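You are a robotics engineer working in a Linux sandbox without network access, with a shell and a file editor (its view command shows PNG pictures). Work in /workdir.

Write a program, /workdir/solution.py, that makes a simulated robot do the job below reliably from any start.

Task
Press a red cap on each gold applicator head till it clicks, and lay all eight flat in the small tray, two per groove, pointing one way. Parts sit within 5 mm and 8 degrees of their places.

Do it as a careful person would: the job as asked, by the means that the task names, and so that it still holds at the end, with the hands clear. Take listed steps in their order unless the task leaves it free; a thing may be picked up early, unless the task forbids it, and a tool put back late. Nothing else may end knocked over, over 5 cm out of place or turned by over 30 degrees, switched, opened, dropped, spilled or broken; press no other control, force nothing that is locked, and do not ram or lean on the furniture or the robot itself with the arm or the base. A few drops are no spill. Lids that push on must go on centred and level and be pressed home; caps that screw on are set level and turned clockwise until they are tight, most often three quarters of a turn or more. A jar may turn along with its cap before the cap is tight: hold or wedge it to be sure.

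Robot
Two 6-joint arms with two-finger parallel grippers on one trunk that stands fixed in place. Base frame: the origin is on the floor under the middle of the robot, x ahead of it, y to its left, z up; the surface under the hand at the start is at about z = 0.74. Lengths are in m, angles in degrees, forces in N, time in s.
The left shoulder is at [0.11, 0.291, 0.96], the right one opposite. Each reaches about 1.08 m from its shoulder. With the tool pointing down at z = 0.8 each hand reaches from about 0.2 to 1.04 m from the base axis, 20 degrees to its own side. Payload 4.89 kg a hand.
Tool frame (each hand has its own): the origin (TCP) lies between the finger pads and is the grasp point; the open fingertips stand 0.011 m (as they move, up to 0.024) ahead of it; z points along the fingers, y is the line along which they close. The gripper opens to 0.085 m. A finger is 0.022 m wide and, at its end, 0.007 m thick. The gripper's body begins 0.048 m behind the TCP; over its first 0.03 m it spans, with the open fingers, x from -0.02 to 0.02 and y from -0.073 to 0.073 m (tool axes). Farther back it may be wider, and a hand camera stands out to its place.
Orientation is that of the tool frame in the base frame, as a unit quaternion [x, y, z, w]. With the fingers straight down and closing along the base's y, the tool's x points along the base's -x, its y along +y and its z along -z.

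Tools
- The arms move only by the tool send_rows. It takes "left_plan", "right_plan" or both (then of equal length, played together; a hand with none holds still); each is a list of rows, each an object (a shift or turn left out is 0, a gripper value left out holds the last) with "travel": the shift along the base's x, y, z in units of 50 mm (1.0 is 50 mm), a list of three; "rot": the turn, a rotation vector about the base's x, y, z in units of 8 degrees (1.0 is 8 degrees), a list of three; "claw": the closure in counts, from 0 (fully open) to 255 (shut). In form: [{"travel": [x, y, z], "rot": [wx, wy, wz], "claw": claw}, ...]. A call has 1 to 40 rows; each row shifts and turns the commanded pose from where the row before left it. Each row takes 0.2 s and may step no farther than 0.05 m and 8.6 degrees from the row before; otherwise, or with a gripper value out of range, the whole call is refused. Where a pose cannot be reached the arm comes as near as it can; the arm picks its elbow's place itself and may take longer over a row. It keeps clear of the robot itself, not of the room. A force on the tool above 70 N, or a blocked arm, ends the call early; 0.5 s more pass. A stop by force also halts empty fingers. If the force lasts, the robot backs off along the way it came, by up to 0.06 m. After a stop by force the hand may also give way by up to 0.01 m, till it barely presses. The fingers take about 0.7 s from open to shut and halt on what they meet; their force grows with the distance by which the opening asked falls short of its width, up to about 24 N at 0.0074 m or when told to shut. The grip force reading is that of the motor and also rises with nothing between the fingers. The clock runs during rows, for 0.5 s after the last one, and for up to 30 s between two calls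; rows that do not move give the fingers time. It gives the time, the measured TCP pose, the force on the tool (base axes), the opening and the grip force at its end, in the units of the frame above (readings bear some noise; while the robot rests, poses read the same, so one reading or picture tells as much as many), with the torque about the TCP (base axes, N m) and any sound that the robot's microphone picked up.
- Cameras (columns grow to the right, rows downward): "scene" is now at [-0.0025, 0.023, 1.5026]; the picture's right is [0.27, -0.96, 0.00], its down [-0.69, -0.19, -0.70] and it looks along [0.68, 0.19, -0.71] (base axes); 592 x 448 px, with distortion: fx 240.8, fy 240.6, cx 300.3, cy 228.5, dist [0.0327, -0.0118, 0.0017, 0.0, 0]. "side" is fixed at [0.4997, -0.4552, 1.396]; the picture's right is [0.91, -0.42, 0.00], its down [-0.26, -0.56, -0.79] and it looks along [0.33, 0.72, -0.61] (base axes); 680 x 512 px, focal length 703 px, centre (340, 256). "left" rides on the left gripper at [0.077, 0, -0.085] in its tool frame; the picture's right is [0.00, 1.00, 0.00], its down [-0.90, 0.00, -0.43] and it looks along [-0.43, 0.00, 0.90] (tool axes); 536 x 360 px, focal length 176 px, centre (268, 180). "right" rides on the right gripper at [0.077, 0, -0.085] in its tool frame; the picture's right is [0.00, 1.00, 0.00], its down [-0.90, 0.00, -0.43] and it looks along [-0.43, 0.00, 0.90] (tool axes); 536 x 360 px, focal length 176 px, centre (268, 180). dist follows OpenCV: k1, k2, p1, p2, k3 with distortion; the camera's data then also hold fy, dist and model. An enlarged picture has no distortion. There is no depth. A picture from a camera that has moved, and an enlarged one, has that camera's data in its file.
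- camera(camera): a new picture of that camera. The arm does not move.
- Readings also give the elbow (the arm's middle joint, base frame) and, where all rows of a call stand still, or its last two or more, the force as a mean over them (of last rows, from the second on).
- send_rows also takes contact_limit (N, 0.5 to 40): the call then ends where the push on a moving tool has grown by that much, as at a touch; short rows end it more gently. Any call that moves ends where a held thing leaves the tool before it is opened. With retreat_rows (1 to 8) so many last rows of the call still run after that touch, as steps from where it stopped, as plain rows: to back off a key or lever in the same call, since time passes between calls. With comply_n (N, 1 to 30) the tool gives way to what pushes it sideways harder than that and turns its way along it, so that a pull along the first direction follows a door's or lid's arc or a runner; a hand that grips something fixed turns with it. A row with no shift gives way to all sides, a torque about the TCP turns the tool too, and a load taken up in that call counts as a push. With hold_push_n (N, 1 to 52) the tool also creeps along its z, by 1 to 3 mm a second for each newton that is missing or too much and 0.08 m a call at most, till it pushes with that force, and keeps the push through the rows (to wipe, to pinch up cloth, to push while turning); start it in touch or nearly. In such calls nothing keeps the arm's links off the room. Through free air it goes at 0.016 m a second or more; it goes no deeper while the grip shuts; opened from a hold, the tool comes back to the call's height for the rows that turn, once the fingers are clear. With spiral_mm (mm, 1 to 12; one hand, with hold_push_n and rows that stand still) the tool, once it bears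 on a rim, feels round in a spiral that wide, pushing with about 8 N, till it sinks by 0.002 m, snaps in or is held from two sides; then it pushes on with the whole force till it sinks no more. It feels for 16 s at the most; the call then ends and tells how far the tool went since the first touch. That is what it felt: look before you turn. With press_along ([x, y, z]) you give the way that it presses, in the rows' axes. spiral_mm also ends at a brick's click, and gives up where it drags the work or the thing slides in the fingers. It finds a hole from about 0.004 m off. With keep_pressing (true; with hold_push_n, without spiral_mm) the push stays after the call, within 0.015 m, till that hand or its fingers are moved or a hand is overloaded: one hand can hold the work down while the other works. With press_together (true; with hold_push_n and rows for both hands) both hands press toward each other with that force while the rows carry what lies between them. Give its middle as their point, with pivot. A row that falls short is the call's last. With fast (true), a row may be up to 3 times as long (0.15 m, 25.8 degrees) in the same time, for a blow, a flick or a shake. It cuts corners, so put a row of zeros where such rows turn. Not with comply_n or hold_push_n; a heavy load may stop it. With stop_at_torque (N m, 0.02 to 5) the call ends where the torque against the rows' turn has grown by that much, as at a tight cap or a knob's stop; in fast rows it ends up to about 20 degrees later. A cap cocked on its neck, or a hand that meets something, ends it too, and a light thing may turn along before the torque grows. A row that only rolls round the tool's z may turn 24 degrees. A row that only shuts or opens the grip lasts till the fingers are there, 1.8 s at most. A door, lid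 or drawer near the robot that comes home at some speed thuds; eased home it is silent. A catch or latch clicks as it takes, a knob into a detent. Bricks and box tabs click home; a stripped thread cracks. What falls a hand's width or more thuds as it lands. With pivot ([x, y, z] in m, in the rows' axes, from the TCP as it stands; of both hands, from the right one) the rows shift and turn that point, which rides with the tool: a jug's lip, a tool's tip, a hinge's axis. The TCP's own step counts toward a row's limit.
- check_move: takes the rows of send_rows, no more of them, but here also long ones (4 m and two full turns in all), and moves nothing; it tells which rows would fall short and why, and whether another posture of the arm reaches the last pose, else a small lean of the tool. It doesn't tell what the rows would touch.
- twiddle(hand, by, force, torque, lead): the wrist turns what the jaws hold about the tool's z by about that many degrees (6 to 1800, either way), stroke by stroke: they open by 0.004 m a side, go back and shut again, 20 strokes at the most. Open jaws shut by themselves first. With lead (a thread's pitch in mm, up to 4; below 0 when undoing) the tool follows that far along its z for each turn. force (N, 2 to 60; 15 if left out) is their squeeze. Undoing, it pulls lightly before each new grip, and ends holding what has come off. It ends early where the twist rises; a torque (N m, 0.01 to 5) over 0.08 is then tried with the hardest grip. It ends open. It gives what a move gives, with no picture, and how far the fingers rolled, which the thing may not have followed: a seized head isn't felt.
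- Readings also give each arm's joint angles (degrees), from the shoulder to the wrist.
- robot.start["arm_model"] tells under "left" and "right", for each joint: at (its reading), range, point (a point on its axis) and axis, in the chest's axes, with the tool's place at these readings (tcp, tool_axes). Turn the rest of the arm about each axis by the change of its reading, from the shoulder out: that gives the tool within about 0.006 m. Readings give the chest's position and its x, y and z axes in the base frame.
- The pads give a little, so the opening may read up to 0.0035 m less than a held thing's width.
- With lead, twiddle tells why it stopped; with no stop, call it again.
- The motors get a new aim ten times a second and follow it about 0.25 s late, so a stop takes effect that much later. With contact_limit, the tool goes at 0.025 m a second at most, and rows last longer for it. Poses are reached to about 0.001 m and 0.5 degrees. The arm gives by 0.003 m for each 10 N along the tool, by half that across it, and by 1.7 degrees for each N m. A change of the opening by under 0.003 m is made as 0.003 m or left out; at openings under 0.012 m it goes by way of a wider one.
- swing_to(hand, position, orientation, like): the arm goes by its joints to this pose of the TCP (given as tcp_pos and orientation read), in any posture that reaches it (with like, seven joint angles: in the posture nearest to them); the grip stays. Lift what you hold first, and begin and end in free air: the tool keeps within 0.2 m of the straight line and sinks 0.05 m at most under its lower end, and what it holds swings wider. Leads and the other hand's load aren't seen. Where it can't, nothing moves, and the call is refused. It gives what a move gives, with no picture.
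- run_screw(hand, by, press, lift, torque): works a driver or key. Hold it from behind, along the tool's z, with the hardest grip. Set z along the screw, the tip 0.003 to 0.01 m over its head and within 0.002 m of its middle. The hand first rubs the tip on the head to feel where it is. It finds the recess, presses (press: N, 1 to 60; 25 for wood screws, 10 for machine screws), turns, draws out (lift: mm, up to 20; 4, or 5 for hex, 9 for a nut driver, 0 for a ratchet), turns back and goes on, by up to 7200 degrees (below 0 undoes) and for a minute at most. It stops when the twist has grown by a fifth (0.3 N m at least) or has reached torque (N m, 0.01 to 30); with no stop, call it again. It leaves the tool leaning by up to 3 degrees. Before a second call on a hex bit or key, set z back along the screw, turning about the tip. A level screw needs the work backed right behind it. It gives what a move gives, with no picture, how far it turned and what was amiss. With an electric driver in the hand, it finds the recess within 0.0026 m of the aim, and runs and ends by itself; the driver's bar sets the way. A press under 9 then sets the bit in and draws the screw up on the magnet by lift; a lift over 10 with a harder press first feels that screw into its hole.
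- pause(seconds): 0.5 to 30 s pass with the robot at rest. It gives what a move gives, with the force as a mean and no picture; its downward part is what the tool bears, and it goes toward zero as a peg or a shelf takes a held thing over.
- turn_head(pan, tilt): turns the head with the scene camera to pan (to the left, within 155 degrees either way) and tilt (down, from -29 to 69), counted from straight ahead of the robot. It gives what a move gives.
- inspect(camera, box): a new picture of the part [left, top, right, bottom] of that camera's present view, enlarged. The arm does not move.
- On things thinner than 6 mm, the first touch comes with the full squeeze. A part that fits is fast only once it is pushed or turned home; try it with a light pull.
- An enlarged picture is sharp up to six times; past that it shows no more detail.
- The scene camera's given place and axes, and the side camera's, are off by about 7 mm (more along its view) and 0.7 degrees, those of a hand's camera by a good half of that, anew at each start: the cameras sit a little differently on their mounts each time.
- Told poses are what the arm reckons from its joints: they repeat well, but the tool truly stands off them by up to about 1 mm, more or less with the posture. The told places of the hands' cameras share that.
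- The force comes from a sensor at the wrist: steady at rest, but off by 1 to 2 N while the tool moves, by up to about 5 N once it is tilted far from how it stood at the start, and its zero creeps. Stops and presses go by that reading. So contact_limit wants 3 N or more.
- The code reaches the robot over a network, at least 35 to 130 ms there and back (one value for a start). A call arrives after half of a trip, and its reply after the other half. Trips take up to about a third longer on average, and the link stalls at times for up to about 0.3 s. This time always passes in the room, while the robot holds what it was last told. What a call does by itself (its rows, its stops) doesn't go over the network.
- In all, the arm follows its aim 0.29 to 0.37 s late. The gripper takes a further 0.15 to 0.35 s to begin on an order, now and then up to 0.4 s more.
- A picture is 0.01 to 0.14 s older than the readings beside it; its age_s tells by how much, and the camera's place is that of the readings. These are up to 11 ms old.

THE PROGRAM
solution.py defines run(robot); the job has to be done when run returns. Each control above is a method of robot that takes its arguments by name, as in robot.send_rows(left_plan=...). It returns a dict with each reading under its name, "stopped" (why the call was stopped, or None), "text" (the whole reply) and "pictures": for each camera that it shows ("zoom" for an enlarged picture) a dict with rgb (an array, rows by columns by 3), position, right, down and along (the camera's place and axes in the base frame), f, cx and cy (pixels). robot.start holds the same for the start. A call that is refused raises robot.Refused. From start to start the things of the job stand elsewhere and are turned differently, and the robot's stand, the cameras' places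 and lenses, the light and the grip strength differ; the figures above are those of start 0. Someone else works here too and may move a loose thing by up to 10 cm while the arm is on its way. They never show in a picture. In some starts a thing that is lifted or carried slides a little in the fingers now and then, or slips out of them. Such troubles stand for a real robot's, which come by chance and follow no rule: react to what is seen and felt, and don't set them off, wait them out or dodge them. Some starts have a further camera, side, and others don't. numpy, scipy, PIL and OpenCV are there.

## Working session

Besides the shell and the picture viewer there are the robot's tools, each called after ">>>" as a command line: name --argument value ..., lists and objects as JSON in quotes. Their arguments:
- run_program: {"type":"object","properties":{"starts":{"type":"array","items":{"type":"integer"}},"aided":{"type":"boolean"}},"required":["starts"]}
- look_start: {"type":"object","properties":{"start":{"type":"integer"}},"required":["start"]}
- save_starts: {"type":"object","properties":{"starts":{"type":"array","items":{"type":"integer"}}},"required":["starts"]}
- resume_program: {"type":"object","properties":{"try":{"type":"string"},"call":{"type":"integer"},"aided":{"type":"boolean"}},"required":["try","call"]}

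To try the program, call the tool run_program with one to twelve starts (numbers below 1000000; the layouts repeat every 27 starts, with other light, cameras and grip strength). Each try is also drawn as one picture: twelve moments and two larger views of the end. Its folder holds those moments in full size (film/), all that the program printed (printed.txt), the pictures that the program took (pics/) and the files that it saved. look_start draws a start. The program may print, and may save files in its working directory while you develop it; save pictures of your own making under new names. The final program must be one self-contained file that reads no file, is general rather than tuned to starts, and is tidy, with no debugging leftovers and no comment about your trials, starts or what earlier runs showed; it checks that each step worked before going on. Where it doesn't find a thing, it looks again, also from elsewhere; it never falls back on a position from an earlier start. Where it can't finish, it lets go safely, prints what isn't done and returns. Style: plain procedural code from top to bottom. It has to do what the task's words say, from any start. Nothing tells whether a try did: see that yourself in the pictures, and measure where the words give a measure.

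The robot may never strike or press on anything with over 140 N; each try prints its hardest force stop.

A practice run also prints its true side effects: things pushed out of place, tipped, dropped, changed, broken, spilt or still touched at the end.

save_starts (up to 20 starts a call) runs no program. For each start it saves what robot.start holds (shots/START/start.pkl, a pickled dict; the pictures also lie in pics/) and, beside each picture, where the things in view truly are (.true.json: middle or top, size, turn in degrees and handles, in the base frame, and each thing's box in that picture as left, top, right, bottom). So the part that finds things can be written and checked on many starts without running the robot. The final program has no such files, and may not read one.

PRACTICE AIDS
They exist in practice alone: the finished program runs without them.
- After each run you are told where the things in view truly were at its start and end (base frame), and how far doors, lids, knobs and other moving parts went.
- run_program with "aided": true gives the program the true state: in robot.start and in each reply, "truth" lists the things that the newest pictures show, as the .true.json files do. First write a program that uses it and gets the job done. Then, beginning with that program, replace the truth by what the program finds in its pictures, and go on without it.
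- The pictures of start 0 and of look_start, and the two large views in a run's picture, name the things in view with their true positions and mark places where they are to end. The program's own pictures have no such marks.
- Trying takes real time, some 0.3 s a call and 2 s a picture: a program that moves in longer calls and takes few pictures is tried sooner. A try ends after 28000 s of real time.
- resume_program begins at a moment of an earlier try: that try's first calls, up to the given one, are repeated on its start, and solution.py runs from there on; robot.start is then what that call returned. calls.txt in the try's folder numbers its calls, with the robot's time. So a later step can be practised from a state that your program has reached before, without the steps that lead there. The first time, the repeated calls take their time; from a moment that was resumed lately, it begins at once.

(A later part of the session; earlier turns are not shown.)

```bash
cd /workdir; sed -n 460,900p dev/main.py
```

```text
        high = low + extent
    picture = job.robot.inspect(camera='left', box=[int(v) for v in np.r_[low, high]])['pictures']['zoom']
    view = SimpleNamespace(picture=picture, rgb=picture['rgb'], camera=camera_of(picture, job.mount))

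    view.hidden = silhouette(view, apply(tool, corners((-0.04, 0.025), (-0.05, 0.05), (-0.06, -0.048))))
    half, tip = gap / 2, fingertip(gap)
    for side in (-1, 1):
        finger = corners((-0.012, 0.012), (side * (half - 0.001), side * (half + 0.014)), (tip - 0.04, tip + 0.001))
        link = corners((-0.019, 0.019), (side * half, side * (half + 0.03)), (-0.06, tip - 0.036))
        view.hidden |= silhouette(view, apply(tool, finger)) | silhouette(view, apply(tool, link))
    view.hidden[:2] = view.hidden[-2:] = view.hidden[:, :2] = view.hidden[:, -2:] = True

    u, v, light = chroma(view.rgb)
    shown = ~view.hidden
    if job.cast is None:
        job.cast = colour_cast(u[shown], v[shown])
    u, v = u - job.cast[0], v - job.cast[1]
    view.table = (v - u > 0.18) & (v > 0.03) & shown
    level = np.median(light[view.table]) if view.table.sum() > 500 else np.percentile(light, 80) - 0.4
    r, g, b = np.moveaxis(view.rgb / np.exp((job.cast[0], 0, job.cast[1])), -1, 0)
    view.signals = {'red': r - g, 'gold': g - b, 'white': r - 0.5 * b}
    gold = (v < -0.2) & (u > -0.12) & (u < 0.15 - v)
    red = (u > 0.17) & (v > -0.2) & (ndimage.uniform_filter(r - g, 3) > 0.13 * np.exp(level)) & ~gold
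    white = (v - u <= 0.18) & (v >= -0.2) & (u < 0.17) & (light > level - 0.7)
    view.masks = {colour: ndimage.binary_opening(mask & shown, np.ones((3, 3)))
                  for colour, mask in (('gold', gold), ('red', red), ('white', white))}
    view.apart, view.taken = [], {colour: np.zeros_like(shown) for colour in view.masks}
    return view


def set_apart(view, parts):
    """Mark the pixels of known parts, so that they don't count toward one that touches them."""
    view.apart = parts
    for part in parts:
        border = 0.0012 / pixel_size(view.camera, part.pose[:3, 3])
        for colour, group in pieces(part).items():
            view.taken[colour] |= grown(silhouette(view, group[0]), border)
    return view


def outline(view, colour, mask, beyond):
    """Points on a mask's edge where `beyond` lies outside it, to a part of a pixel."""
    found = [np.zeros((0, 2))]
    contours = cv2.findContours(mask.astype(np.uint8), cv2.RETR_EXTERNAL, cv2.CHAIN_APPROX_NONE)[0]
    stride = max(1, sum(map(len, contours)) // 120)
    for contour in (c[:, 0].astype(float) for c in contours if len(c) >= 12):
        along = np.roll(contour, -3, 0) - np.roll(contour, 3, 0)
        normal = np.c_[-along[:, 1], along[:, 0]] / np.maximum(norm(along), 1e-6)[:, None]
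        contour, normal = contour[::stride], normal[::stride]
        profile = sample(view.signals[colour], contour[:, None] + np.linspace(-3, 3, 13)[:, None] * normal[:, None])
        profile -= profile[:, -1:]
        inside = np.clip(profile / np.maximum(profile[:, :3].max(1, keepdims=True), 1), 0, 1)
        edge = contour + (np.maximum.accumulate(inside[:, ::-1], 1).sum(1, keepdims=True) / 2 - 3.25) * normal
        found.append(edge[sample(beyond, contour + 3 * normal) > 0.5])
    found = np.concatenate(found)
    if len(found) > 3:
        found = found[outside_hull(found, found) > -1 - 0.02 * np.sqrt(mask.sum())]
    return found


def outside_hull(pixels, hull_of):
    hull = hull_of[cv2.convexHull(hull_of.astype(np.float32), returnPoints=False)[:, 0]]
    edges = np.roll(hull, -1, 0) - hull
    normals = np.c_[edges[:, 1], -edges[:, 0]] / np.maximum(norm(edges), 1e-9)[:, None]
    return (pixels @ normals.T - (hull @ normals.T).max(0)).max(1)


def trace(view, masks):
    """The free edges of a part's patches of colour, or None where too little shows."""
    covered = view.hidden | view.masks['red'] | view.masks['gold'] | masks.get('white', False)
    edges = {colour: outline(view, colour, mask, view.table if colour == 'white' else ~covered)
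             for colour, mask in masks.items()}
    if any(len(points) < 6 for colour, points in edges.items() if colour != 'white'):
        return None
    edges = {colour: points for colour, points in edges.items() if len(points)}
    middle = np.argwhere(np.any([masks[colour] for colour in edges], axis=0)).mean(0)[::-1]
    return SimpleNamespace(camera=view.camera, table=view.table, edges=edges, middle=middle)


def patch_at(mask, region, reach):
    """The patch that overlaps a region most, with its splinters, cut off beyond reach."""
    labels, count = ndimage.label(mask)
    near = grown(region, reach)
    overlap, inside, total = (np.bincount(labels[m], minlength=count + 1) for m in (region, near, mask))
    chosen = (inside > 0.9 * total) & (overlap > 0.5 * total)
    score = overlap + 0.1 * inside
    score[0] = 0
    chosen[score.argmax()], chosen[0] = True, False
    return chosen[labels] & near


def off_tray(job, view):
    return ~grown(silhouette(view, points_of(job.tray)), 0.003 / pixel_size(view.camera, job.tray.pose[:3, 3]))


def sight_of(job, view, part, slack):
    """The edges that belong to a part which lies within slack of its pose."""
    reach = slack / pixel_size(view.camera, part.pose[:3, 3])
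    if part.kind == 'tray':
        patch = patch_at(view.masks['white'], silhouette(view, points_of(part)), reach)
        edges = outline(view, 'white', patch, view.table)
        return SimpleNamespace(camera=view.camera, table=view.table, edges={'white': edges}) if len(edges) >= 25 else None
    masks = {colour: mask & ~view.taken[colour] for colour, mask in view.masks.items()}
    masks['white'] &= off_tray(job, view)
    return trace(view, {colour: patch_at(masks[colour], silhouette(view, np.concatenate(group)), reach)
                        for colour, group in pieces(part).items()})


def misfits(sights, part):
    """How far each seen edge point lies outside the part's outline, in mm."""
    shapes, found = pieces(part), []
    for sight in sights:
        eye = sight.camera.pose[:3, 3]
        for colour, points in sight.edges.items():
            off = np.min([outside_hull(points, project(sight.camera, piece)) for piece in shapes[colour]], axis=0)
            if colour == 'red':
                # The end of a cap that faces the camera may look dark or grey instead of red.
                ends = shapes['red'][0][:24], shapes['red'][0][-24:]
                end = min(ends, key=lambda ring: norm(ring.mean(0) - eye))
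                off = np.maximum(off, np.minimum(-outside_hull(points, project(sight.camera, end)), 0))
            found.append(off * 1000 * pixel_size(sight.camera, part.pose[:3, 3]))
    return np.concatenate(found)


def error_of(sights, part):
    """The mean misfit of the outline, raised where bare table shows inside it."""
    shapes, bare = sum(pieces(part).values(), []), 0.0
    for sight in sights:
        inside = np.any([silhouette(sight, shape) for shape in shapes], axis=0)
        bare = max(bare, sight.table[inside].sum() / max(1, inside.sum()))
    return np.minimum(np.abs(misfits(sights, part)), 2.5).mean() + 10 * max(0.0, bare - 0.07)


def solve(residuals, count):
    """Robust least squares from zero, for unknowns in mm and degrees."""
    return least_squares(lambda x: residuals(x - 1), np.ones(count), loss='soft_l1', f_scale=0.3,
                         diff_step=1e-2, xtol=1e-3, ftol=1e-4, max_nfev=40).x - 1


def nudged(part, change, axes=np.eye(3)):
    """A copy of the part, shifted, turned and drawn out by seven numbers."""
    pose = frame(spin(axes @ change[3:6])[:3, :3] @ part.pose[:3, :3], part.pose[:3, 3] + axes @ change[:3] / 1000)
    return new_part(part.kind, pose, part.out + change[6] / 1000)


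def fit(sights, part, freedoms, axes=np.eye(3)):
    """The part moved, in the given freedoms alone, onto its seen edges."""
    spread = np.eye(7)[freedoms + [6] * (part.kind == 'pair' and not part.clicked)]
    change = solve(lambda x: np.r_[misfits(sights, nudged(part, x @ spread, axes)), 0.03 * x], len(spread))
    result = nudged(part, change @ spread, axes)
    result.out = max(result.out, 0.0)
    result.error = error_of(sights, result)
    return result


def refit(job, view, part, slack):
    """Follow a part on its surface from a rough pose; None where it doesn't show."""
    for reach in (slack, 0.003):
        sight = sight_of(job, view, part, reach)
        if sight is None:
            return None
        part = fit([sight], part, ON_PLANE)
    return part


def doubt(job, part):
    """The outline error, raised for poses in which a part is seldom or never found."""
    return part.error + 0.4 * (state_of(job, part) == 'astray') + 1.0 * sunk_in_tray(job, part)


def recognise(job, sights, kind):
    """The likeliest way a part lies or stands; given two views, leaning poses are tried too."""
    first = sights[0]
    place = on_level(first.camera, first.middle, job.table + 0.012)
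    levels = [] if over_tray(job, place, -0.01) else [0.0]
    if over_tray(job, place, 0.01):
        levels += [GROOVE_FLOOR, TRAY_HEIGHT, GROOVE_FLOOR + THICKNESS]
    fits = []
    for level, posture in itertools.product(levels, resting(kind)):
        guesses = []
        for yaw in range(0, 180 if kind == 'cap' else 360, 20):
            guess = new_part(kind, shift(z=job.table + level) @ turn(z=yaw) @ posture)
            shown = np.concatenate([piece for colour in first.edges for piece in pieces(guess)[colour]])
            middle = (shown.min(0) + shown.max(0)) / 2
            guess.pose = shift(*on_level(first.camera, first.middle, middle[2]) - middle) @ guess.pose
            guesses.append((np.abs(misfits(sights, guess)).mean(), yaw, guess))
        fits += [fit(sights, guess, ON_PLANE) for _, _, guess in sorted(guesses)[:2]]
    if len(sights) > 1:
        leaning = [fit(sights, part, ANY_WAY) for part in sorted(fits, key=lambda part: part.error)[:8]]
        fits += [part for part in leaning if state_of(job, part) == 'astray']
    return min(fits, key=lambda part: doubt(job, part))


def find_tray(job, view):
    """The white slab of the tray's size with table all round it in a picture, or None."""
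    def plausible(tray):
        shape = silhouette(view, points_of(tray))
        ring = grown(shape, 0.012 / pixel_size(view.camera, tray.pose[:3, 3])) & ~shape
        return tray.error < 2 and view.table[ring].sum() > 0.65 * ring.sum()

    found = []
    whole = ndimage.binary_fill_holes(view.masks['white'])
    for contour in cv2.findContours(whole.astype(np.uint8), cv2.RETR_EXTERNAL, cv2.CHAIN_APPROX_NONE)[0]:
        rim = on_level(view.camera, contour[:, 0].astype(float), job.table + 0.012)[:, :2]
        centre, size, yaw = cv2.minAreaRect(rim.astype(np.float32))
        if np.abs(np.sort(size)[::-1] / TRAY_HALF / 2 - 1).max() < 0.35:
            before = yaw_of(job.tray.pose) if job.tray else 0.0
            yaw = before + wrap(yaw + 90 * (size[0] < size[1]) - before, 180)
            found.append(refit(job, view, new_part('tray', shift(*centre, job.table) @ turn(z=yaw)), 0.04))
    return min((tray for tray in found if tray and plausible(tray)), key=lambda tray: tray.error, default=None)


def patches(job, view, colour):
    """The patches of one colour and a part's size on the table or tray that are no known part."""
    # A glint may cut right across a part, so narrow pale stripes are bridged.
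    glint = 0.003 / pixel_size(view.camera, on_level(view.camera, np.divide(view.camera.size, 2), job.table))
    bridged = ~grown(~grown(view.masks[colour], glint), glint) & grown(view.masks['white'], 2) & ~view.table
    labels, count = ndimage.label((view.masks[colour] | bridged) & ~view.taken[colour])
    ground, found = view.table | ~off_tray(job, view), []
    for label in range(1, count + 1):
        mask = labels == label
        pixels = np.argwhere(mask)[:, ::-1].astype(float)
        size = pixel_size(view.camera, on_level(view.camera, pixels.mean(0), job.table + 0.012))
        area = len(pixels) * size ** 2 * 1e6
        if not (60 < area < 1100 if colour == 'gold' else 220 < area < 4200):
            continue
        around = grown(mask, 0.014 / size) & ~(view.hidden | view.masks['red'] | view.masks['gold'])
        if ground[around].sum() < 0.4 * around.sum() or np.ptp(pixels, axis=0).max() * size > 0.06 + area * 2e-5:
            continue
        longest = (pixels - pixels.mean(0)) @ np.linalg.eigh(np.cov(pixels.T))[1][:, 1]
        for share in np.array_split(pixels[np.argsort(longest)].astype(int), max(1, int(area / 1300 + 0.35))):
            mask = np.zeros_like(mask)
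            mask[share[:, 1], share[:, 0]] = True
            found.append(SimpleNamespace(mask=mask, size=size, whole=not (grown(mask, 0.01 / size) & view.hidden).any(),
                                         place=on_level(view.camera, share.mean(0), job.table + 0.012)))
    return [patch for patch in found if unknown(job, view, patch)]


def unknown(job, view, patch):
    return all(norm(points_of(part)[:, :2] - patch.place[:2]).min() > 0.009 for part in besides(job.parts, *view.apart))


def find_parts(job, view):
    """Add the heads, caps and pairs that a picture shows whole to those known."""
    def identify(kind, **found):
        masks = {colour: patch.mask for colour, patch in found.items()}
        if kind == 'head':
            masks['white'] = patch_at(view.masks['white'] & beside, grown(masks['gold'], 4), 0.03 / found['gold'].size)
        sight = trace(view, masks)
        return recognise(job, [sight], kind) if sight else new_part(kind, np.eye(4))

    beside = off_tray(job, view)
    golds, reds = (patches(job, view, colour) for colour in ('gold', 'red'))
    apart = np.array([[norm(gold.place - red.place) for red in reds] for gold in golds]).reshape(len(golds), len(reds))
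    mates = {g: r for g, r in zip(*linear_sum_assignment(np.where(apart < 0.05, apart, 1.0))) if apart[g, r] < 0.05}
    groups = [(golds[g], reds[r]) for g, r in mates.items()]
    groups += [(gold, None) for g, gold in enumerate(golds) if g not in mates]
    groups += [(None, red) for r, red in enumerate(reds) if r not in mates.values()]
    for gold, red in groups:
        if not all(patch.whole for patch in (gold, red) if patch) or not unknown(job, view, red or gold):
            continue
        parts = ([identify('head', gold=gold)] if gold else []) + ([identify('cap', red=red)] if red else [])
        if gold and red:
            pair = identify('pair', gold=gold, red=red)
            if pair.out < 0.024 and pair.error < np.mean([part.error for part in parts]) + 0.25:
                parts = [pair]
        job.parts += [part for part in parts if part.error < 1.6]


def find_in_tray(job, view, before):
    """Measure again the parts that lay in the grooves, then find what else the picture shows."""
    job.parts = []
    for part in (new_part(old.kind, job.tray.pose @ old.pose) for old in before):
        found = refit(job, view, part, 0.003)
        if found and found.error < GOOD_FIT and state_of(job, found) != 'astray':
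            job.parts.append(found)
        elif part.kind == 'cap' and view.masks['red'][silhouette(view, points_of(part))].mean() > 0.9:
            # Its edges are hidden under another part.
            job.parts.append(part)
    find_parts(job, set_apart(view, list(job.parts)))


def map_table(job, views):
    """Chart the bare table, low and tall things on it, and the wall along its left edge."""
    level = np.dstack([GRID, np.full(GRID.shape[:2], job.table)])
    bare = np.zeros(GRID.shape[:2], bool)
    for view in views:
        mask = view.table.copy()
        for part in job.parts + [job.tray]:
            mask |= grown(silhouette(view, points_of(part)), 0.007 / pixel_size(view.camera, part.pose[:3, 3]))
        bare |= sample(mask & ~view.hidden, project(view.camera, level)) > 0.5
    labels = ndimage.label(ndimage.binary_opening(ndimage.binary_closing(bare, np.ones((3, 3))), np.ones((3, 3))))[0]
    bare = labels == np.bincount(labels[labels > 0]).argmax()
    top = ndimage.binary_fill_holes(bare)
    behind_front = np.maximum.accumulate(top, axis=0)
    tall = np.maximum.accumulate(ndimage.binary_opening(behind_front & ~top, np.ones((9, 9))), axis=0)
    job.to_tall = (ndimage.distance_transform_edt(~tall) - ndimage.distance_transform_edt(tall)) * CELL
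    job.bare = bare & ndimage.binary_erosion(top, iterations=8)
    low = GRID[top & ~bare]
    job.clutter = np.c_[low, np.full(len(low), job.table + 0.028)]
    hull = cv2.convexHull(GRID[top].astype(np.float32))[:, 0]
    edges = np.roll(hull, -1, 0) - hull
    left = np.argmax(-edges[:, 0] - 2 * np.abs(edges[:, 1]))
    normal = np.array([edges[left, 1], -edges[left, 0]]) / norm(edges[left])
    job.wall = normal, normal @ hull[left]


def seek_tray(job):
    """Look for the tray from high up, from one place after another."""
    ahead = job.shoulder[:2] + (0.44, -0.2)
    for offset, pitch in (((0, 0), 0), ((0.1, 0), -20), ((0, -0.25), -10), ((-0.12, 0), 10)):
        goal = pointing_down((*ahead + offset, job.table + 0.4), 0, pitch)
        here = tool_pose(job)
        path = [here, shift(z=0.03) @ here, frame(here[:3, :3], goal[:3, 3])]
        path += sweep(job, path[-1], goal)
        rows = [row for pair in zip(path, path[1:]) for row in rows_between(*pair, 0.045)]
        send(job, rows + [{'claw': 0}, {}])
        view = look(job)
        tray = find_tray(job, view)
        if tray:
            job.tray = tray
            return view
    raise RuntimeError('the tray was not found')


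def overlook(job, x, y, pitch):
    """A view from high up of the stretch of table at this offset from the tray."""
    middle = job.tray.pose[:3, 3] + (x, y, 0)
    goal = within_room(job, pointing_down(middle + (0, 0, 0.33), 90, pitch))
    if goal is not None:
        travel(job, goal, OPEN)
    return look(job, middle + corners((-0.3, 0.3), (-0.2, 0.2), [0]))


def survey(job, wide=False):
    """Find the tray and all parts anew, and chart the table."""
    before = [new_part(part.kind, inv(job.tray.pose) @ part.pose) for part in settled(job)]
    view = overlook(job, 0, 0, 0)
    tray = find_tray(job, view)
    if tray is None:
        seek_tray(job)
    if tray is None or norm(tray.pose[:3, 3] - job.tray.pose[:3, 3]) > 0.04:
        job.tray = tray or job.tray
        view = overlook(job, 0, 0, 0)
    close = look(job, points_of(tray or job.tray), 0.04)
    job.tray = find_tray(job, close) or tray or job.tray
    find_in_tray(job, close, before)
    views = []
    others = [(0, 0.25, -15), (0, -0.25, 0)] + [(-0.15, -0.45, 0), (0.15, 0.15, 0), (0.15, -0.15, 0)] * wide
    for place in [None] + others:
        views.append(overlook(job, *place) if place else view)
        for patch in patches(job, views[-1], 'gold') + patches(job, views[-1], 'red'):
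            if patch.whole and unknown(job, views[-1], patch):
                find_parts(job, look(job, patch.place[None], 0.07))
    for part in job.parts:
        if part.kind == 'cap' and part.pose[2, 2] > 0.9 and part.pose[:3, 0] @ job.tray.pose[:3, 1] > 0:
            part.pose = part.pose @ turn(z=180)
    map_table(job, views)


def feel_table(job):
    """Touch a bare spot with shut fingers to learn the table's height."""
    space = np.minimum(free_space(job), 0.06) - 0.05 * norm(GRID - job.tray.pose[:2, 3])
    for cell in np.argsort(-space, axis=None)[:4000:10]:
        touch = pointing_down((*GRID.reshape(-1, 2)[cell], job.table + fingertip(0)), 0)
        if room(job, touch) > 0.02:
            travel(job, shift(z=0.04) @ touch, 0.0)
            missing = descend(job, shift(z=-0.008) @ touch, slow=0.014)
            if not 0.002 < missing < 0.013:
                break
            job.table += missing - 0.008
            job.tray.pose[2, 3] = job.table
            return
    raise RuntimeError('the table was not felt where it should be')


def calibrate(job):
    """Find how the camera truly sits on the hand from several views of the tray."""
    def residuals(x):
        tray = nudged(job.tray, x[6:] @ np.eye(7)[ON_PLANE])
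        for view, sight in seen:
            sight.camera = camera_of(view.picture, x[:6])
        return np.r_[misfits([sight for _, sight in seen], tray), x[3:6]]

    seen = []
    for yaw, pitch, height in ((0, 0, 0.09), (0, 20, 0.14), (-90, -15, 0.10), (-140, 0, 0.08), (-70, 10, 0.20),
                               (90, 20, 0.09), (135, 0, 0.08), (90, -12, 0.16)):
        goal = within_room(job, pointing_down(job.tray.pose[:3, 3] + (0, 0, height), yaw, pitch))
        if goal is not None:
            travel(job, goal, OPEN)
            view = look(job, points_of(job.tray), 0.02)
            seen.append((view, sight_of(job, view, job.tray, 0.03)))
    seen = [(view, sight) for view, sight in seen if sight]
    if len(seen) < 6:
        raise RuntimeError('the tray did not show in enough views')
    best = np.zeros(9)
    for _ in range(2):
        best = best + solve(lambda x: residuals(best + x), 9)
    residuals(best)
    tray = nudged(job.tray, best[6:] @ np.eye(7)[ON_PLANE])
    if np.mean([error_of([sight], tray) for _, sight in seen]) > GOOD_FIT:
        raise RuntimeError('the views of the tray disagree')
    job.mount, job.tray = best[:6], tray


def follow_tray(job):
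    """Measure the tray again from close by; what lies in it moves along."""
    tray = refit(job, look(job, points_of(job.tray), 0.015), job.tray, 0.015)
    if tray is None or tray.error > POOR_FIT or norm(points_of(tray) - points_of(job.tray)).max() > 0.012:
        raise RuntimeError('the tray is not where it was')
    for part in job.parts:
        if over_tray(job, part.pose[:3, 3]):
            part.pose = tray.pose @ inv(job.tray.pose) @ part.pose
    job.tray = tray


def find_mouth(view, cap):
    """Turn a cap's frame round if need be: its mouth shows dark and uneven, its closed end smooth."""
    eye = apply(inv(cap.pose), view.camera.pose[:3, 3])
    if (abs(eye[0]) - LENGTH['cap'] / 2) / norm(eye) < 0.2 or not view.table.any():
        return
    face = apply(cap.pose, ovals([(np.sign(eye[0]) * 21, width, width / 2) for width in (12, 16, 20, 23)], 2.4))
    blue = cv2.GaussianBlur(view.rgb[..., 2], (0, 0), 1)
    dark, bright = np.percentile(sample(blue, project(view.camera, face)), (18, 85))
    if (dark ** 2 < 0.19 * bright * np.median(blue[view.table])) != (eye[0] < 0):
        cap.pose = cap.pose @ turn(z=180)
    cap.mouth_known = True


def examine(job, part):
    """Measure a part from close by, from two sides unless it plainly lies flat."""
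    beneath = settled(job) if state_of(job, part) == 'astray' else []
    view = set_apart(look(job, points_of(part), 0.018), beneath)
    found = refit(job, view, part, 0.012)
    if found is None:
        raise RuntimeError('a %s is not where it was' % part.kind)
    sights = [sight_of(job, view, found, 0.015)]
    if sights[0] and found.error > GOOD_FIT:
        found = min(found, recognise(job, sights, part.kind), key=lambda option: doubt(job, option))
    if sights[0] and not job.held and (found.error > GOOD_FIT or state_of(job, found) == 'astray'):
        about = shift(*found.pose[:3, 3])
```

```bash
cd /workdir; sed -n 900,1322p dev/main.py; cat dev/faults.py; cat dev/faults2.py; cat dev/stat.py dev/lg.sh
```

```text
        about = shift(*found.pose[:3, 3])
        options = [about @ turn(z=angle) @ inv(about) @ shift(z=0.015) @ tool_pose(job) for angle in (90, -90, 50, -50)]
        aside = next((option for option in options if room(job, option) > 0), None)
        if aside is not None:
            travel(job, aside)
            sights.append(sight_of(job, set_apart(look(job, points_of(found), 0.018), beneath), found, 0.015))
        if len(sights) > 1 and sights[1]:
            found = recognise(job, sights, part.kind)
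    if found.error > POOR_FIT:
        raise RuntimeError('what lies there does not look like a %s' % part.kind)
    if found.out > 0.026:
        raise RuntimeError('a head is not in its cap')
    if state_of(job, part) in ('groove', 'placed') and norm(found.pose[:3, 3] - part.pose[:3, 3]) > 0.012:
        raise RuntimeError('things in the tray have moved')
    if part.kind == 'cap' and found.pose[:3, 0] @ part.pose[:3, 0] < 0:
        found.pose = found.pose @ turn(z=180)
    part.mouth_known &= bool(found.pose[:3, 0] @ part.pose[:3, 0] > 0.8)
    part.pose = found.pose if found.pose[2, 2] > -0.1 else found.pose @ turn(x=180)
    part.out, part.error = 0.0 if part.clicked else found.out, found.error
    if part.kind == 'cap' and not part.mouth_known:
        find_mouth(view, part)


# ---------------------------------------------------------------- grasping

def holds(part, purpose):
    """Ways to hold a part: closing axis, width, point on its x, least and wanted depth, cost."""
    middle = -0.012 if part.kind == 'head' else 0.0
    if purpose == 'insert':
        return [(1, WIDTH, -LENGTH['head'] / 2, 0.002, 0.0045, 0)]
    if purpose == 'lay':
        return [(1, WIDTH, 0.0, 0.002, 0.0025, 0)]
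    if purpose == 'squeeze':
        return [(0, length(part), 0.0, 0.004, 0.007, 0)]
    return [(1, WIDTH, middle, 0.0015, 0.005, 0), (2, THICKNESS, middle, 0.002, 0.005, 8),
            (0, length(part), 0.0, 0.002 if part.kind == 'head' else -0.005, 0.005, 6)]


def spare_height(job, tool, gap, widest=None):
    """How high the fingertips stand over the table or tray under them."""
    tips = apply(tool, tip_corners(gap, widest))
    return (tips[:, 2] - job.table - TRAY_HEIGHT * over_tray(job, tips, 0.001)).min()


def plan_grasp(job, part, purpose, then=()):
    """The best grasp of a part that also lets the hand bring it to the poses `then`."""
    rough = purpose == 'move'
    here, near, options = tool_pose(job), obstacles(job, part), []
    for hold, sign in itertools.product(holds(part, purpose), (1, -1)):
        closing = sign * part.pose[:3, hold[0]]
        if abs(closing[2]) > 0.6:
            continue
        down = closing[2] * closing - (0, 0, 1)
        down /= norm(down)
        square = frame(np.c_[np.cross(closing, down), closing, down], apply(part.pose, [hold[2], 0, 0]))
        base = hold[5] + 0.01 * norm(turn_between(here, square))
        base += 4 * (purpose == 'insert' and square[:3, 0] @ part.pose[:3, 0] < 0)
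        rolls, twists = (0, -4, 4, -8, 8) if rough else (0,), (0, -15, 15, -30, 30) if rough else (0,)
        for pitch, roll in itertools.product(range(-35, 36, 5), rolls):
            tool = square @ turn(x=roll) @ turn(y=pitch)
            slants = np.degrees(np.arccos(np.minimum(np.abs(tool[:3, 2] @ np.c_[(0, 0, 1), part.pose[:3, 2]]), 1)))
            for twist, margin in itertools.product(twists, (0.014, 0.0055)):
                cost = base + 0.008 * slants @ slants + 1.2 * abs(roll) + 0.4 * abs(twist) + 3 * (margin < 0.01)
                options.append((cost, len(options), hold, tool, roll, twist, margin))
    best = None
    for cost, _, (_, width, _, least, wanted, _), square, roll, twist, margin in sorted(options):
        if best and cost >= best.cost:
            break
        opening = min(OPEN, width + margin + 0.0005 * abs(twist))
        advance = shift(z=wanted - fingertip(width))
        tool = square @ turn(z=twist) @ advance
        short = max(0.0, 0.0013 - spare_height(job, tool, width, opening)) / -tool[2, 2]
        if wanted - short < least + width / 3 * np.radians(abs(roll)) or opening < width + 0.005:
            continue
        tool = tool @ shift(z=-short)
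        grip = inv(square @ advance @ shift(z=-short)) @ part.pose
        spare = min([room(job, tool), room(job, tool @ shift(z=-0.035))] + [room(job, pose @ inv(grip)) for pose in then])
        if spare < 0:
            continue
        clear = clearance(tool @ shift(z=fingertip(width) - fingertip(opening)), opening, near)
        cost += 400 * max(0.0, 0.02 - spare) + 3000 * max(0.0, 0.004 - clear)
        if (rough or clear > 0.001) and (best is None or cost < best.cost):
            best = SimpleNamespace(cost=cost, tool=tool, grip=grip, opening=opening, width=width)
    return best


def approach(job, part, purpose, then=()):
    """Hover over a part and look at it; its grasp, or None if it is no longer fit for it."""
    grasp, state = plan_grasp(job, part, purpose, then), state_of(job, part)
    if grasp:
        travel(job, raised(job, grasp.tool, grasp.opening), grasp.opening)
    else:
        hover = within_room(job, pointing_down(part.pose[:3, 3] + (0, 0, 0.07), 0))
        if hover is None:
            raise RuntimeError('a %s cannot be reached' % part.kind)
        travel(job, hover, OPEN)
    examine(job, part)
    return plan_grasp(job, part, purpose, then) if state_of(job, part) == state else None


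def straddle(job, grasp):
    """Bring the open fingers down round the part."""
    hover, here = raised(job, grasp.tool, grasp.opening), tool_pose(job)
    if norm(hover[:3, 3] - here[:3, 3]) > 0.01 or norm(turn_between(here, hover)) > 6:
        travel(job, hover, grasp.opening)
    elif abs(finger_gap(job) - grasp.opening) > 0.003:
        set_gap(job, grasp.opening)
    if descend(job, grasp.tool) > 0.002:
        raise RuntimeError('the fingers met something on the way down')


def take(job, part, grasp, tolerance):
    """Grip a part and make sure by the opening that it is held."""
    straddle(job, grasp)
    off = (inv(tool_pose(job)) @ grasp.tool)[:3, 3]
    asked = grasp.width - 0.0055
    set_gap(job, asked)
    if not grasp.width - 0.0042 < finger_gap(job) < grasp.width + tolerance:
        set_gap(job, grasp.opening)
        raise RuntimeError('the grip on a %s failed' % part.kind)
    job.parts = besides(job.parts, part)
    job.held = SimpleNamespace(part=part, grip=shift(off[0], 0, off[2]) @ grasp.grip, asked=asked)


def carried(job, tool):
    part = new_part(job.held.part.kind, tool @ job.held.grip, job.held.part.out)
    part.clicked = True
    return part


def check_hold(job):
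    """See whether the part has slid in the fingers, and allow for it."""
    tool = tool_pose(job)
    expected = carried(job, tool)
    sight = sight_of(job, look(job, points_of(expected), 0.012), expected, 0.008)
    if sight is None:
        raise RuntimeError('the part does not show between the fingers')
    found = fit([sight], expected, SLIDING, expected.pose[:3, :3])
    tipped = fit([sight], found, TIPPING, expected.pose[:3, :3])
    if tipped.error < found.error - 0.3:
        found = tipped
    if found.error > POOR_FIT:
        raise RuntimeError('the part does not sit in the fingers as it did')
    job.held.grip = inv(tool) @ found.pose


def let_go(job, pose, margin):
    """Open the fingers; the part should then lie at this pose."""
    part, job.held = job.held.part, None
    part.pose = pose
    job.parts.append(part)
    set_gap(job, min(OPEN, finger_gap(job) + margin))


def work_spots(job, near, yaw):
    """Poses on the bare table with room to work, the handiest first."""
    space = free_space(job)
    places = GRID[::3, ::3][space[::3, ::3] > 0.03]
    places = places[np.abs(norm(places - job.shoulder[:2]) - 0.61) < 0.25]
    remote = norm(places - near[:2])
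    heads = np.array([part.pose[:2, 3] for part in job.parts if part.kind == 'head']).reshape(-1, 2)
    if len(heads):
        remote = remote + 0.4 * norm(places[:, None] - heads).min(1)
    for place in job.troubles:
        remote = remote + 0.1 * (norm(places - place) < 0.04)
    # After each hitch things are laid another way round, so that it does not repeat itself.
    yaw, yaws = yaw + 50 * len(job.troubles), np.arange(-180, 180, 30)
    widths = np.array([lane_width(space, places, yaw + change) for change in yaws])
    cost = remote + 0.0004 * np.abs(yaws)[:, None] + 5 * np.maximum(0.05 - widths, 0) + 1.0 * (widths < 0.038)
    for index in np.argsort(cost, axis=None)[:6000]:
        change, place = np.unravel_index(index, cost.shape)
        spot = shift(*places[place], job.table) @ turn(z=yaw + yaws[change])
        if all(room(job, spot @ pointing_down((x, 0, 0.028), 180)) > 0.02 for x in (-0.075, 0)):
            yield spot


def laying_flat(job, most_lean):
    """The tool over a spot where the held part lies as flat as this much lean allows."""
    tool = lying(job.held.part.kind) @ inv(job.held.grip)
    lean = lean_of(tool)
    tool = spin(-lean * max(0.0, 1 - most_lean / max(norm(lean), 1))) @ tool
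    lowest = min(points_of(carried(job, tool))[:, 2].min(), apply(tool, tip_corners(finger_gap(job)))[:, 2].min())
    return shift(z=-lowest - 0.002) @ tool


def put_down(job):
    """Lay what the hand holds flat on a bare spot of the table."""
    if job.held.grip[2, 2] > 0:
        job.held.grip = job.held.grip @ turn(x=180)
    tools = [laying_flat(job, lean) for lean in (25, 20, 15, 10, 0)]
    tool = next((tool for tool in tools if apply(tool, HAND[-8:])[:, 2].min() > 0.041), tools[-1])
    for attempt in range(3):
        now = carried(job, tool_pose(job)).pose
        spot = next((s for s in work_spots(job, now[:3, 3], yaw_of(now)) if room(job, s @ tool) > 0.01), None)
        if spot is None:
            raise RuntimeError('there is no room to put a part down')
        travel(job, raised(job, spot @ tool, finger_gap(job), straight_up=True))
        if descend(job, spot @ tool) < 0.008 or attempt == 2:
            return let_go(job, spot @ lying(job.held.part.kind), 0.012)
        job.bare &= norm(GRID - spot[:2, 3]) > 0.05


def put_down_here(job):
    """Lower the hand till what it holds touches, and let go."""
    here = tool_pose(job)
    try:
        descend(job, shift(z=job.table - 0.002 - points_of(carried(job, here))[:, 2].min()) @ here, slow=0.02)
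    finally:
        if job.held:
            let_go(job, carried(job, tool_pose(job)).pose, 0.012)


def free_hand(job):
    """Set down anything still held, on a bare spot if that can be done."""
    for way in (put_down, put_down_here):
        try:
            if job.held:
                way(job)
        except (RuntimeError, job.robot.Refused) as hitch:
            print('Hitch:', hitch)


# ---------------------------------------------------------------- the steps of the job

def move_aside(job, part):
    """Bring a part from a groove or an awkward place to a bare spot."""
    grasp = approach(job, part, 'move')
    if grasp:
        take(job, part, grasp, 0.015)
        put_down(job)


def check_cap(job, cap):
    """Look at a cap along its length to see how it lies and which end is open."""
    approach(job, cap, 'lay')
    if not cap.mouth_known and state_of(job, cap) == 'table':
        raise RuntimeError('the mouth of a cap does not show')


def entry_poses(cap):
    """The head before the cap's mouth, and slid in as far as the cap lets it."""
    before = -(LENGTH['cap'] + LENGTH['head']) / 2 - 0.008
    return [cap.pose @ shift(before), cap.pose @ shift(-0.003)]


def insert(job, head, cap):
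    """Take a head by its collar and slide it into a lying cap."""
    grasp = approach(job, head, 'insert', entry_poses(cap))
    if grasp is None:
        return
    take(job, head, grasp, 0.002)
    travel(job, raised(job, entry_poses(cap)[0] @ inv(job.held.grip), WIDTH, straight_up=True))
    check_hold(job)
    if job.held.grip[0, 0] > 0:
        examine(job, cap)
    start, end = (pose @ inv(job.held.grip) for pose in entry_poses(cap))
    if state_of(job, cap) != 'table' or not cap.mouth_known or room(job, start) < -0.004:
        raise RuntimeError('the cap does not lie ready for the head')
    if not 0.0015 < descend(job, shift(z=-0.0045) @ start, slow=0.0085) < 0.0095:
        raise RuntimeError('the head did not come down on the table')
    here = tool_pose(job)
    end[2, 3] = here[2, 3]
    if send(job, rows_between(here, end, 0.004) + [{}], contact_limit=8):
        send(job, [{}])
    job.parts = besides(job.parts, cap)
    reached = inv(cap.pose) @ carried(job, tool_pose(job)).pose
    job.held.part = new_part('pair', cap.pose, 0.004)
    let_go(job, cap.pose @ shift(reached[0, 3] + (length(job.held.part) - LENGTH['head']) / 2), 0.010)


def squeeze(job, pair):
    """Press cap and head together end to end till they click."""
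    grasp = approach(job, pair, 'squeeze')
    if grasp is None:
        return
    straddle(job, grasp)
    for _ in range(2):
        set_gap(job, 0.0)
        spare = finger_gap(job) - LENGTH['pair']
        pair.clicked = -0.002 < spare < (0.0012 if 'snap' in job.reading['text'] else 0.0008)
        set_gap(job, min(OPEN, max(finger_gap(job), LENGTH['pair']) + 0.012))
        if pair.clicked:
            pair.out = 0.0
            return
    raise RuntimeError('a cap did not click')


def free_slot(job):
    """A place in a groove that holds no bare cap, beside a finished part if there is one."""
    slots = []
    for groove in range(len(GROOVES)):
        inside = in_groove(job, groove)
        if len(inside) == 1 and state_of(job, inside[0]) == 'placed':
            other = (inv(job.tray.pose) @ inside[0].pose)[1, 3]
            slots.insert(0, (groove, (other - 3 * np.sign(other) * SLOT) / 2))
        elif not inside:
            slots.append((groove, -SLOT))
    return slots[0] if slots else None


def lay(job, pair, slot):
    """Take a finished part by its sides and lower it into its place."""
    grasp = approach(job, pair, 'lay', [slot_pose(job, *slot)])
    if grasp is None:
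        return
    take(job, pair, grasp, 0.002)
    travel(job, raised(job, slot_pose(job, *slot) @ inv(job.held.grip), WIDTH, straight_up=True))
    follow_tray(job)
    check_hold(job)
    tool = slot_pose(job, *slot) @ inv(job.held.grip)
    tool = shift(z=max(0.0, 0.0008 - spare_height(job, tool, WIDTH))) @ tool
    if descend(job, tool) > 0.003:
        raise RuntimeError('the part did not go down into its groove')
    let_go(job, slot_pose(job, *slot), 0.008)
    travel(job, raised(job, tool_pose(job), finger_gap(job)))
    examine(job, pair)


def next_step(job):
    """The most pressing step with its arguments, or None when nothing is left to do."""
    def among(kinds, *states):
        found = [p for p in job.parts if p.kind in kinds and state_of(job, p) in states and hitches(p) < 5]
        return sorted(found, key=hitches)

    def hitches(part):
        return sum(norm(part.pose[:2, 3] - place) < 0.02 for place in job.troubles)

    def fits(part, purpose, then=()):
        return hitches(part) < 2 and plan_grasp(job, part, purpose, then) is not None

    for part in among(LENGTH, 'astray') + among(['pair'], 'groove'):
        return move_aside, part
    slot = free_slot(job)
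    for pair in among(['pair'], 'table'):
        if not pair.clicked:
            return (squeeze, pair) if fits(pair, 'squeeze') else (move_aside, pair)
        if slot:
            return (lay, pair, slot) if fits(pair, 'lay', [slot_pose(job, *slot)]) else (move_aside, pair)
    heads = among(['head'], 'table')
    for cap in among(['cap'], 'table') if heads else []:
        if not cap.mouth_known:
            return (check_cap, cap) if fits(cap, 'lay') else (move_aside, cap)
        start = entry_poses(cap)[0] @ pointing_down((-0.022, 0, 0.02), 180)
        if (lane_width(free_space(job, cap), cap.pose[:2, 3], yaw_of(cap.pose)) < 0.03
                or max(room(job, start), room(job, start @ turn(z=180))) < 0.005):
            return move_aside, cap
        head = min(heads, key=lambda p: norm(p.pose[:2, 3] - cap.pose[:2, 3]) + 0.1 * hitches(p))
        return (insert, head, cap) if fits(head, 'insert', entry_poses(cap)) else (move_aside, head)
    caps = among(['cap'], 'groove') if heads else []
    caps.sort(key=lambda p: (hitches(p) // 2, len(in_groove(job, groove_of(job, p))), -groove_of(job, p)))
    return (move_aside, caps[0]) if caps else None


def placed_count(job):
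    return sum(state_of(job, part) == 'placed' for part in job.parts)


def prepare(job):
    """Find the tray and the room round it, feel the table and calibrate the camera."""
    job.parts, job.cast = [], None
    map_table(job, [seek_tray(job)])
    feel_table(job)
    calibrate(job)


def park_right_arm(robot):
    here = shift(*robot.start['right_tcp_pos'])
    robot.send_rows(right_plan=rows_between(here, shift(0.42, -0.5, max(1.1, here[2, 3])), 0.045))


def lift_clear(job):
    here = tool_pose(job)
    job.robot.send_rows(left_plan=rows_between(here, shift(z=max(0.0, job.table + 0.15 - here[2, 3])) @ here, 0.02))


def run(robot):
    start = robot.start
    job = SimpleNamespace(robot=robot, reading=start, table=0.74, mount=np.zeros(6), cast=None, tray=None,
                          parts=[], held=None, troubles=[])
    job.shoulder = np.add(start['chest position'], start['arm_model']['left']['point'][0])
    job.lens = camera_of(start['pictures']['left'], job.mount)
    job.lens.pose = inv(tool_pose(job)) @ job.lens.pose
    park_right_arm(robot)

    prepared, surveyed, idle_surveys, shuffles, hitches = False, False, 0, 0, 0
    for _ in range(MAX_STEPS):
        step = None
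        try:
            if not prepared:
                prepare(job)
                prepared = True
            if not surveyed:
                survey(job, wide=idle_surveys > 1)
                surveyed = True
                if placed_count(job) == COUNT:
                    break
            step = next_step(job)
            if step is None:
                surveyed, idle_surveys = False, idle_surveys + 1
                if idle_surveys > 3:
                    break
            else:
                place = step[1].pose[:2, 3].copy()
                step[0](job, *step[1:])
                shuffles = shuffles + 1 if step[0] is move_aside else 0
                if shuffles > 2:
                    shuffles = 0
                    raise RuntimeError('moving things aside has not helped')
        except (RuntimeError, robot.Refused) as hitch:
            print('Hitch:', hitch)
            surveyed, hitches = False, hitches + 1
            if step:
                job.troubles.append(place)
            free_hand(job)
            if hitches >= MAX_HITCHES:
                break

    lift_clear(job)
    done = placed_count(job)
    if done == COUNT:
        print('All eight heads are capped and lie in the tray.')
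    else:
        print('Not done: %d of the %d capped heads are not in their places in the tray.' % (COUNT - done, COUNT))

# ======== practice faults ========
_R=[None]; _F=dict(drop=0,move=0,tray=0,slide=0)
_MAX=dict(drop=4,move=2,tray=1,slide=2)
def _rng(job):
    if _R[0] is None: _R[0]=np.random.default_rng(int(job.robot.start['pictures']['left']['rgb'].sum()))
    return _R[0]
def _roll(job,k,p):
    if _F[k]<_MAX[k] and _rng(job).random()<p:
        _F[k]+=1; return True
_send0=send
def send(job,rows,**o):
    if job.held and not o and len(rows)>4 and _roll(job,'drop',0.16):
        n=int(_rng(job).integers(1,len(rows)))
        _send0(job,rows[:n])
        _log('FAULT drop',job.held.part.kind,'at',carried(job,tool_pose(job)).pose[:3,3]*1000,'over tray' if over_tray(job,tool_pose(job)[:3,3],0.015) else '')
        job.reading=job.robot.send_rows(left_plan=[{'claw':claw_for(finger_gap(job)+0.008)}])
        job.reading=job.robot.send_rows(left_plan=[{},{},{'claw':claw_for(job.held.asked)},{},{},{},{}])
        if finger_gap(job)<job.held.asked+0.001: return _send0(job,[{}])
        _log('   (caught again)')
        return _send0(job,rows[n:])
    return _send0(job,rows,**o)
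def _jolt(job,p,lo,hi,yaw):
    r=_rng(job); a=r.uniform(0,2*np.pi); d=r.uniform(lo,hi)
    M=shift(d*np.cos(a),d*np.sin(a))@shift(*p[:3,3])@turn(z=r.uniform(-yaw,yaw))@shift(*-p[:3,3])
    return M,d
_approach0=approach
def approach(job,part,purpose,then=()):
    if state_of(job,part)=='table' and _roll(job,'move',0.07):
        M,d=_jolt(job,part.pose,0.005,0.1,40)
        old=part.pose; part.pose=M@old
        if state_of(job,part)=='table' and room(job,pointing_down(part.pose[:3,3]+(0,0,0.02),0))>0: _log('FAULT move',part.kind,'by %.0f'%(d*1000))
        else: part.pose=old; _F['move']-=1
    return _approach0(job,part,purpose,then)
_next0=next_step
def next_step(job):
    if _roll(job,'tray',0.04):
        M,d=_jolt(job,job.tray.pose,0.01,0.1,15)
        for p in job.parts:
            if over_tray(job,p.pose[:3,3]): p.pose=M@p.pose
        job.tray.pose=M@job.tray.pose
        _log('FAULT tray by %.0f'%(d*1000))
    return _next0(job)
_take0=take
def take(job,part,grasp,tol):
    _take0(job,part,grasp,tol)
    if _roll(job,'slide',0.08):
        r=_rng(job); x=r.uniform(-0.007,0.007); z=r.uniform(-0.002,0.002); a=r.uniform(-8,8)
        job.held.grip=shift(x,0,z)@turn(y=a)@job.held.grip
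        _log('FAULT slide',part.kind,'%.1f %.1f %.1f'%(x*1000,z*1000,a))

# ======== practice faults: drops over the tray ========
_R=[None]; _D=[0]
def _rng(job):
    if _R[0] is None: _R[0]=np.random.default_rng(int(job.robot.start['pictures']['left']['rgb'].sum()))
    return _R[0]
_take0=take
def take(job,part,grasp,tol):
    _take0(job,part,grasp,tol)
    r=_rng(job)
    if _D[0]<5 and r.random()<(0.1 if part.kind=='head' else 0.3):
        _D[0]+=1
        for _ in range(20):
            p=job.tray.pose@shift(r.uniform(-0.08,0.08),r.uniform(-0.05,0.05))@turn(z=r.choice([90,-90,r.uniform(0,360)])+r.normal()*10)@shift(z=0.009)
            goal=raised(job,p@inv(job.held.grip),finger_gap(job),straight_up=True)
            if room(job,goal)>0.01 and goal[2,2]<-0.7: break
        else: return
        travel(job,goal)
        _log('FAULT drop',part.kind,'at',(inv(job.tray.pose)@carried(job,tool_pose(job)).pose)[:3,3]*1000,'yaw %.0f'%yaw_of(inv(job.tray.pose)@p))
        job.reading=job.robot.send_rows(left_plan=[{'claw':claw_for(finger_gap(job)+0.012)},{},{},{},{}])
        job.reading=job.robot.send_rows(left_plan=[{'travel':[0,0,0.5]},{},{},{'claw':claw_for(job.held.asked)},{},{},{},{}])
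        send(job,[{}])
import sys,re,glob,numpy as np
np.set_printoptions(precision=1,suppress=True,linewidth=220)
for pat in sys.argv[1:]:
  for d in sorted(glob.glob('/workdir/runs/'+pat)):
    L=open(d+'/log.txt').read().split('\n')
    steps={k:sum((' '+k+' ') in l for l in L) for k in('SURVEY','MOVE_ASIDE','CHECK_CAP','INSERT','SQUEEZE','LAY')}
    print('==',d.split('/')[-1],list(steps.values()),[l.split('!!')[1] for l in L if '!!' in l],L[-2][-22:])
    f=lambda s:[float(x) for x in s.split()]
    H=np.array([f(re.search(r'slide \[(.*?)\]',l)[1])+[f(re.search(r'turn \[(.*?)\]',l)[1])[1]] for l in L if ' hold ' in l])
    print('   slide x',H[:,0],'max y %.1f z %.1f pitch %.1f'%tuple(np.abs(H[:,1:]).max(0)))
    outs=[float(re.search(r'out (\S+)',L[i+1])[1]) for i,l in enumerate(L) if 'SQUEEZE' in l and 'examine' in L[i+1]]
    print('   outs',outs,'gaps',[float(re.search(r'got (\S+)',l)[1]) for l in L if 'asked 0.0 ' in l],'snaps',sum('snap' in l for l in L))
    E=[(float(re.search(r'err (\S+)',l)[1]),l.split()[1]) for l in L if ('examine' in l or '  tray tray' in l or '        ' in l[10:22]) and 'err' in l]
    print('   worst fits',sorted(E)[-4:],'min room',sorted(int(re.search(r'room (\S+)',l)[1]) for l in L if ' room ' in l)[:3],'heard',set(re.findall(r"heard: ([^']*)",' '.join(L))))
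#!/bin/bash
# log without survey listings
grep -v "^ *[0-9.]* p[0-9]*        " /workdir/runs/$1/log.txt | cut -c1-${2:-190}
```

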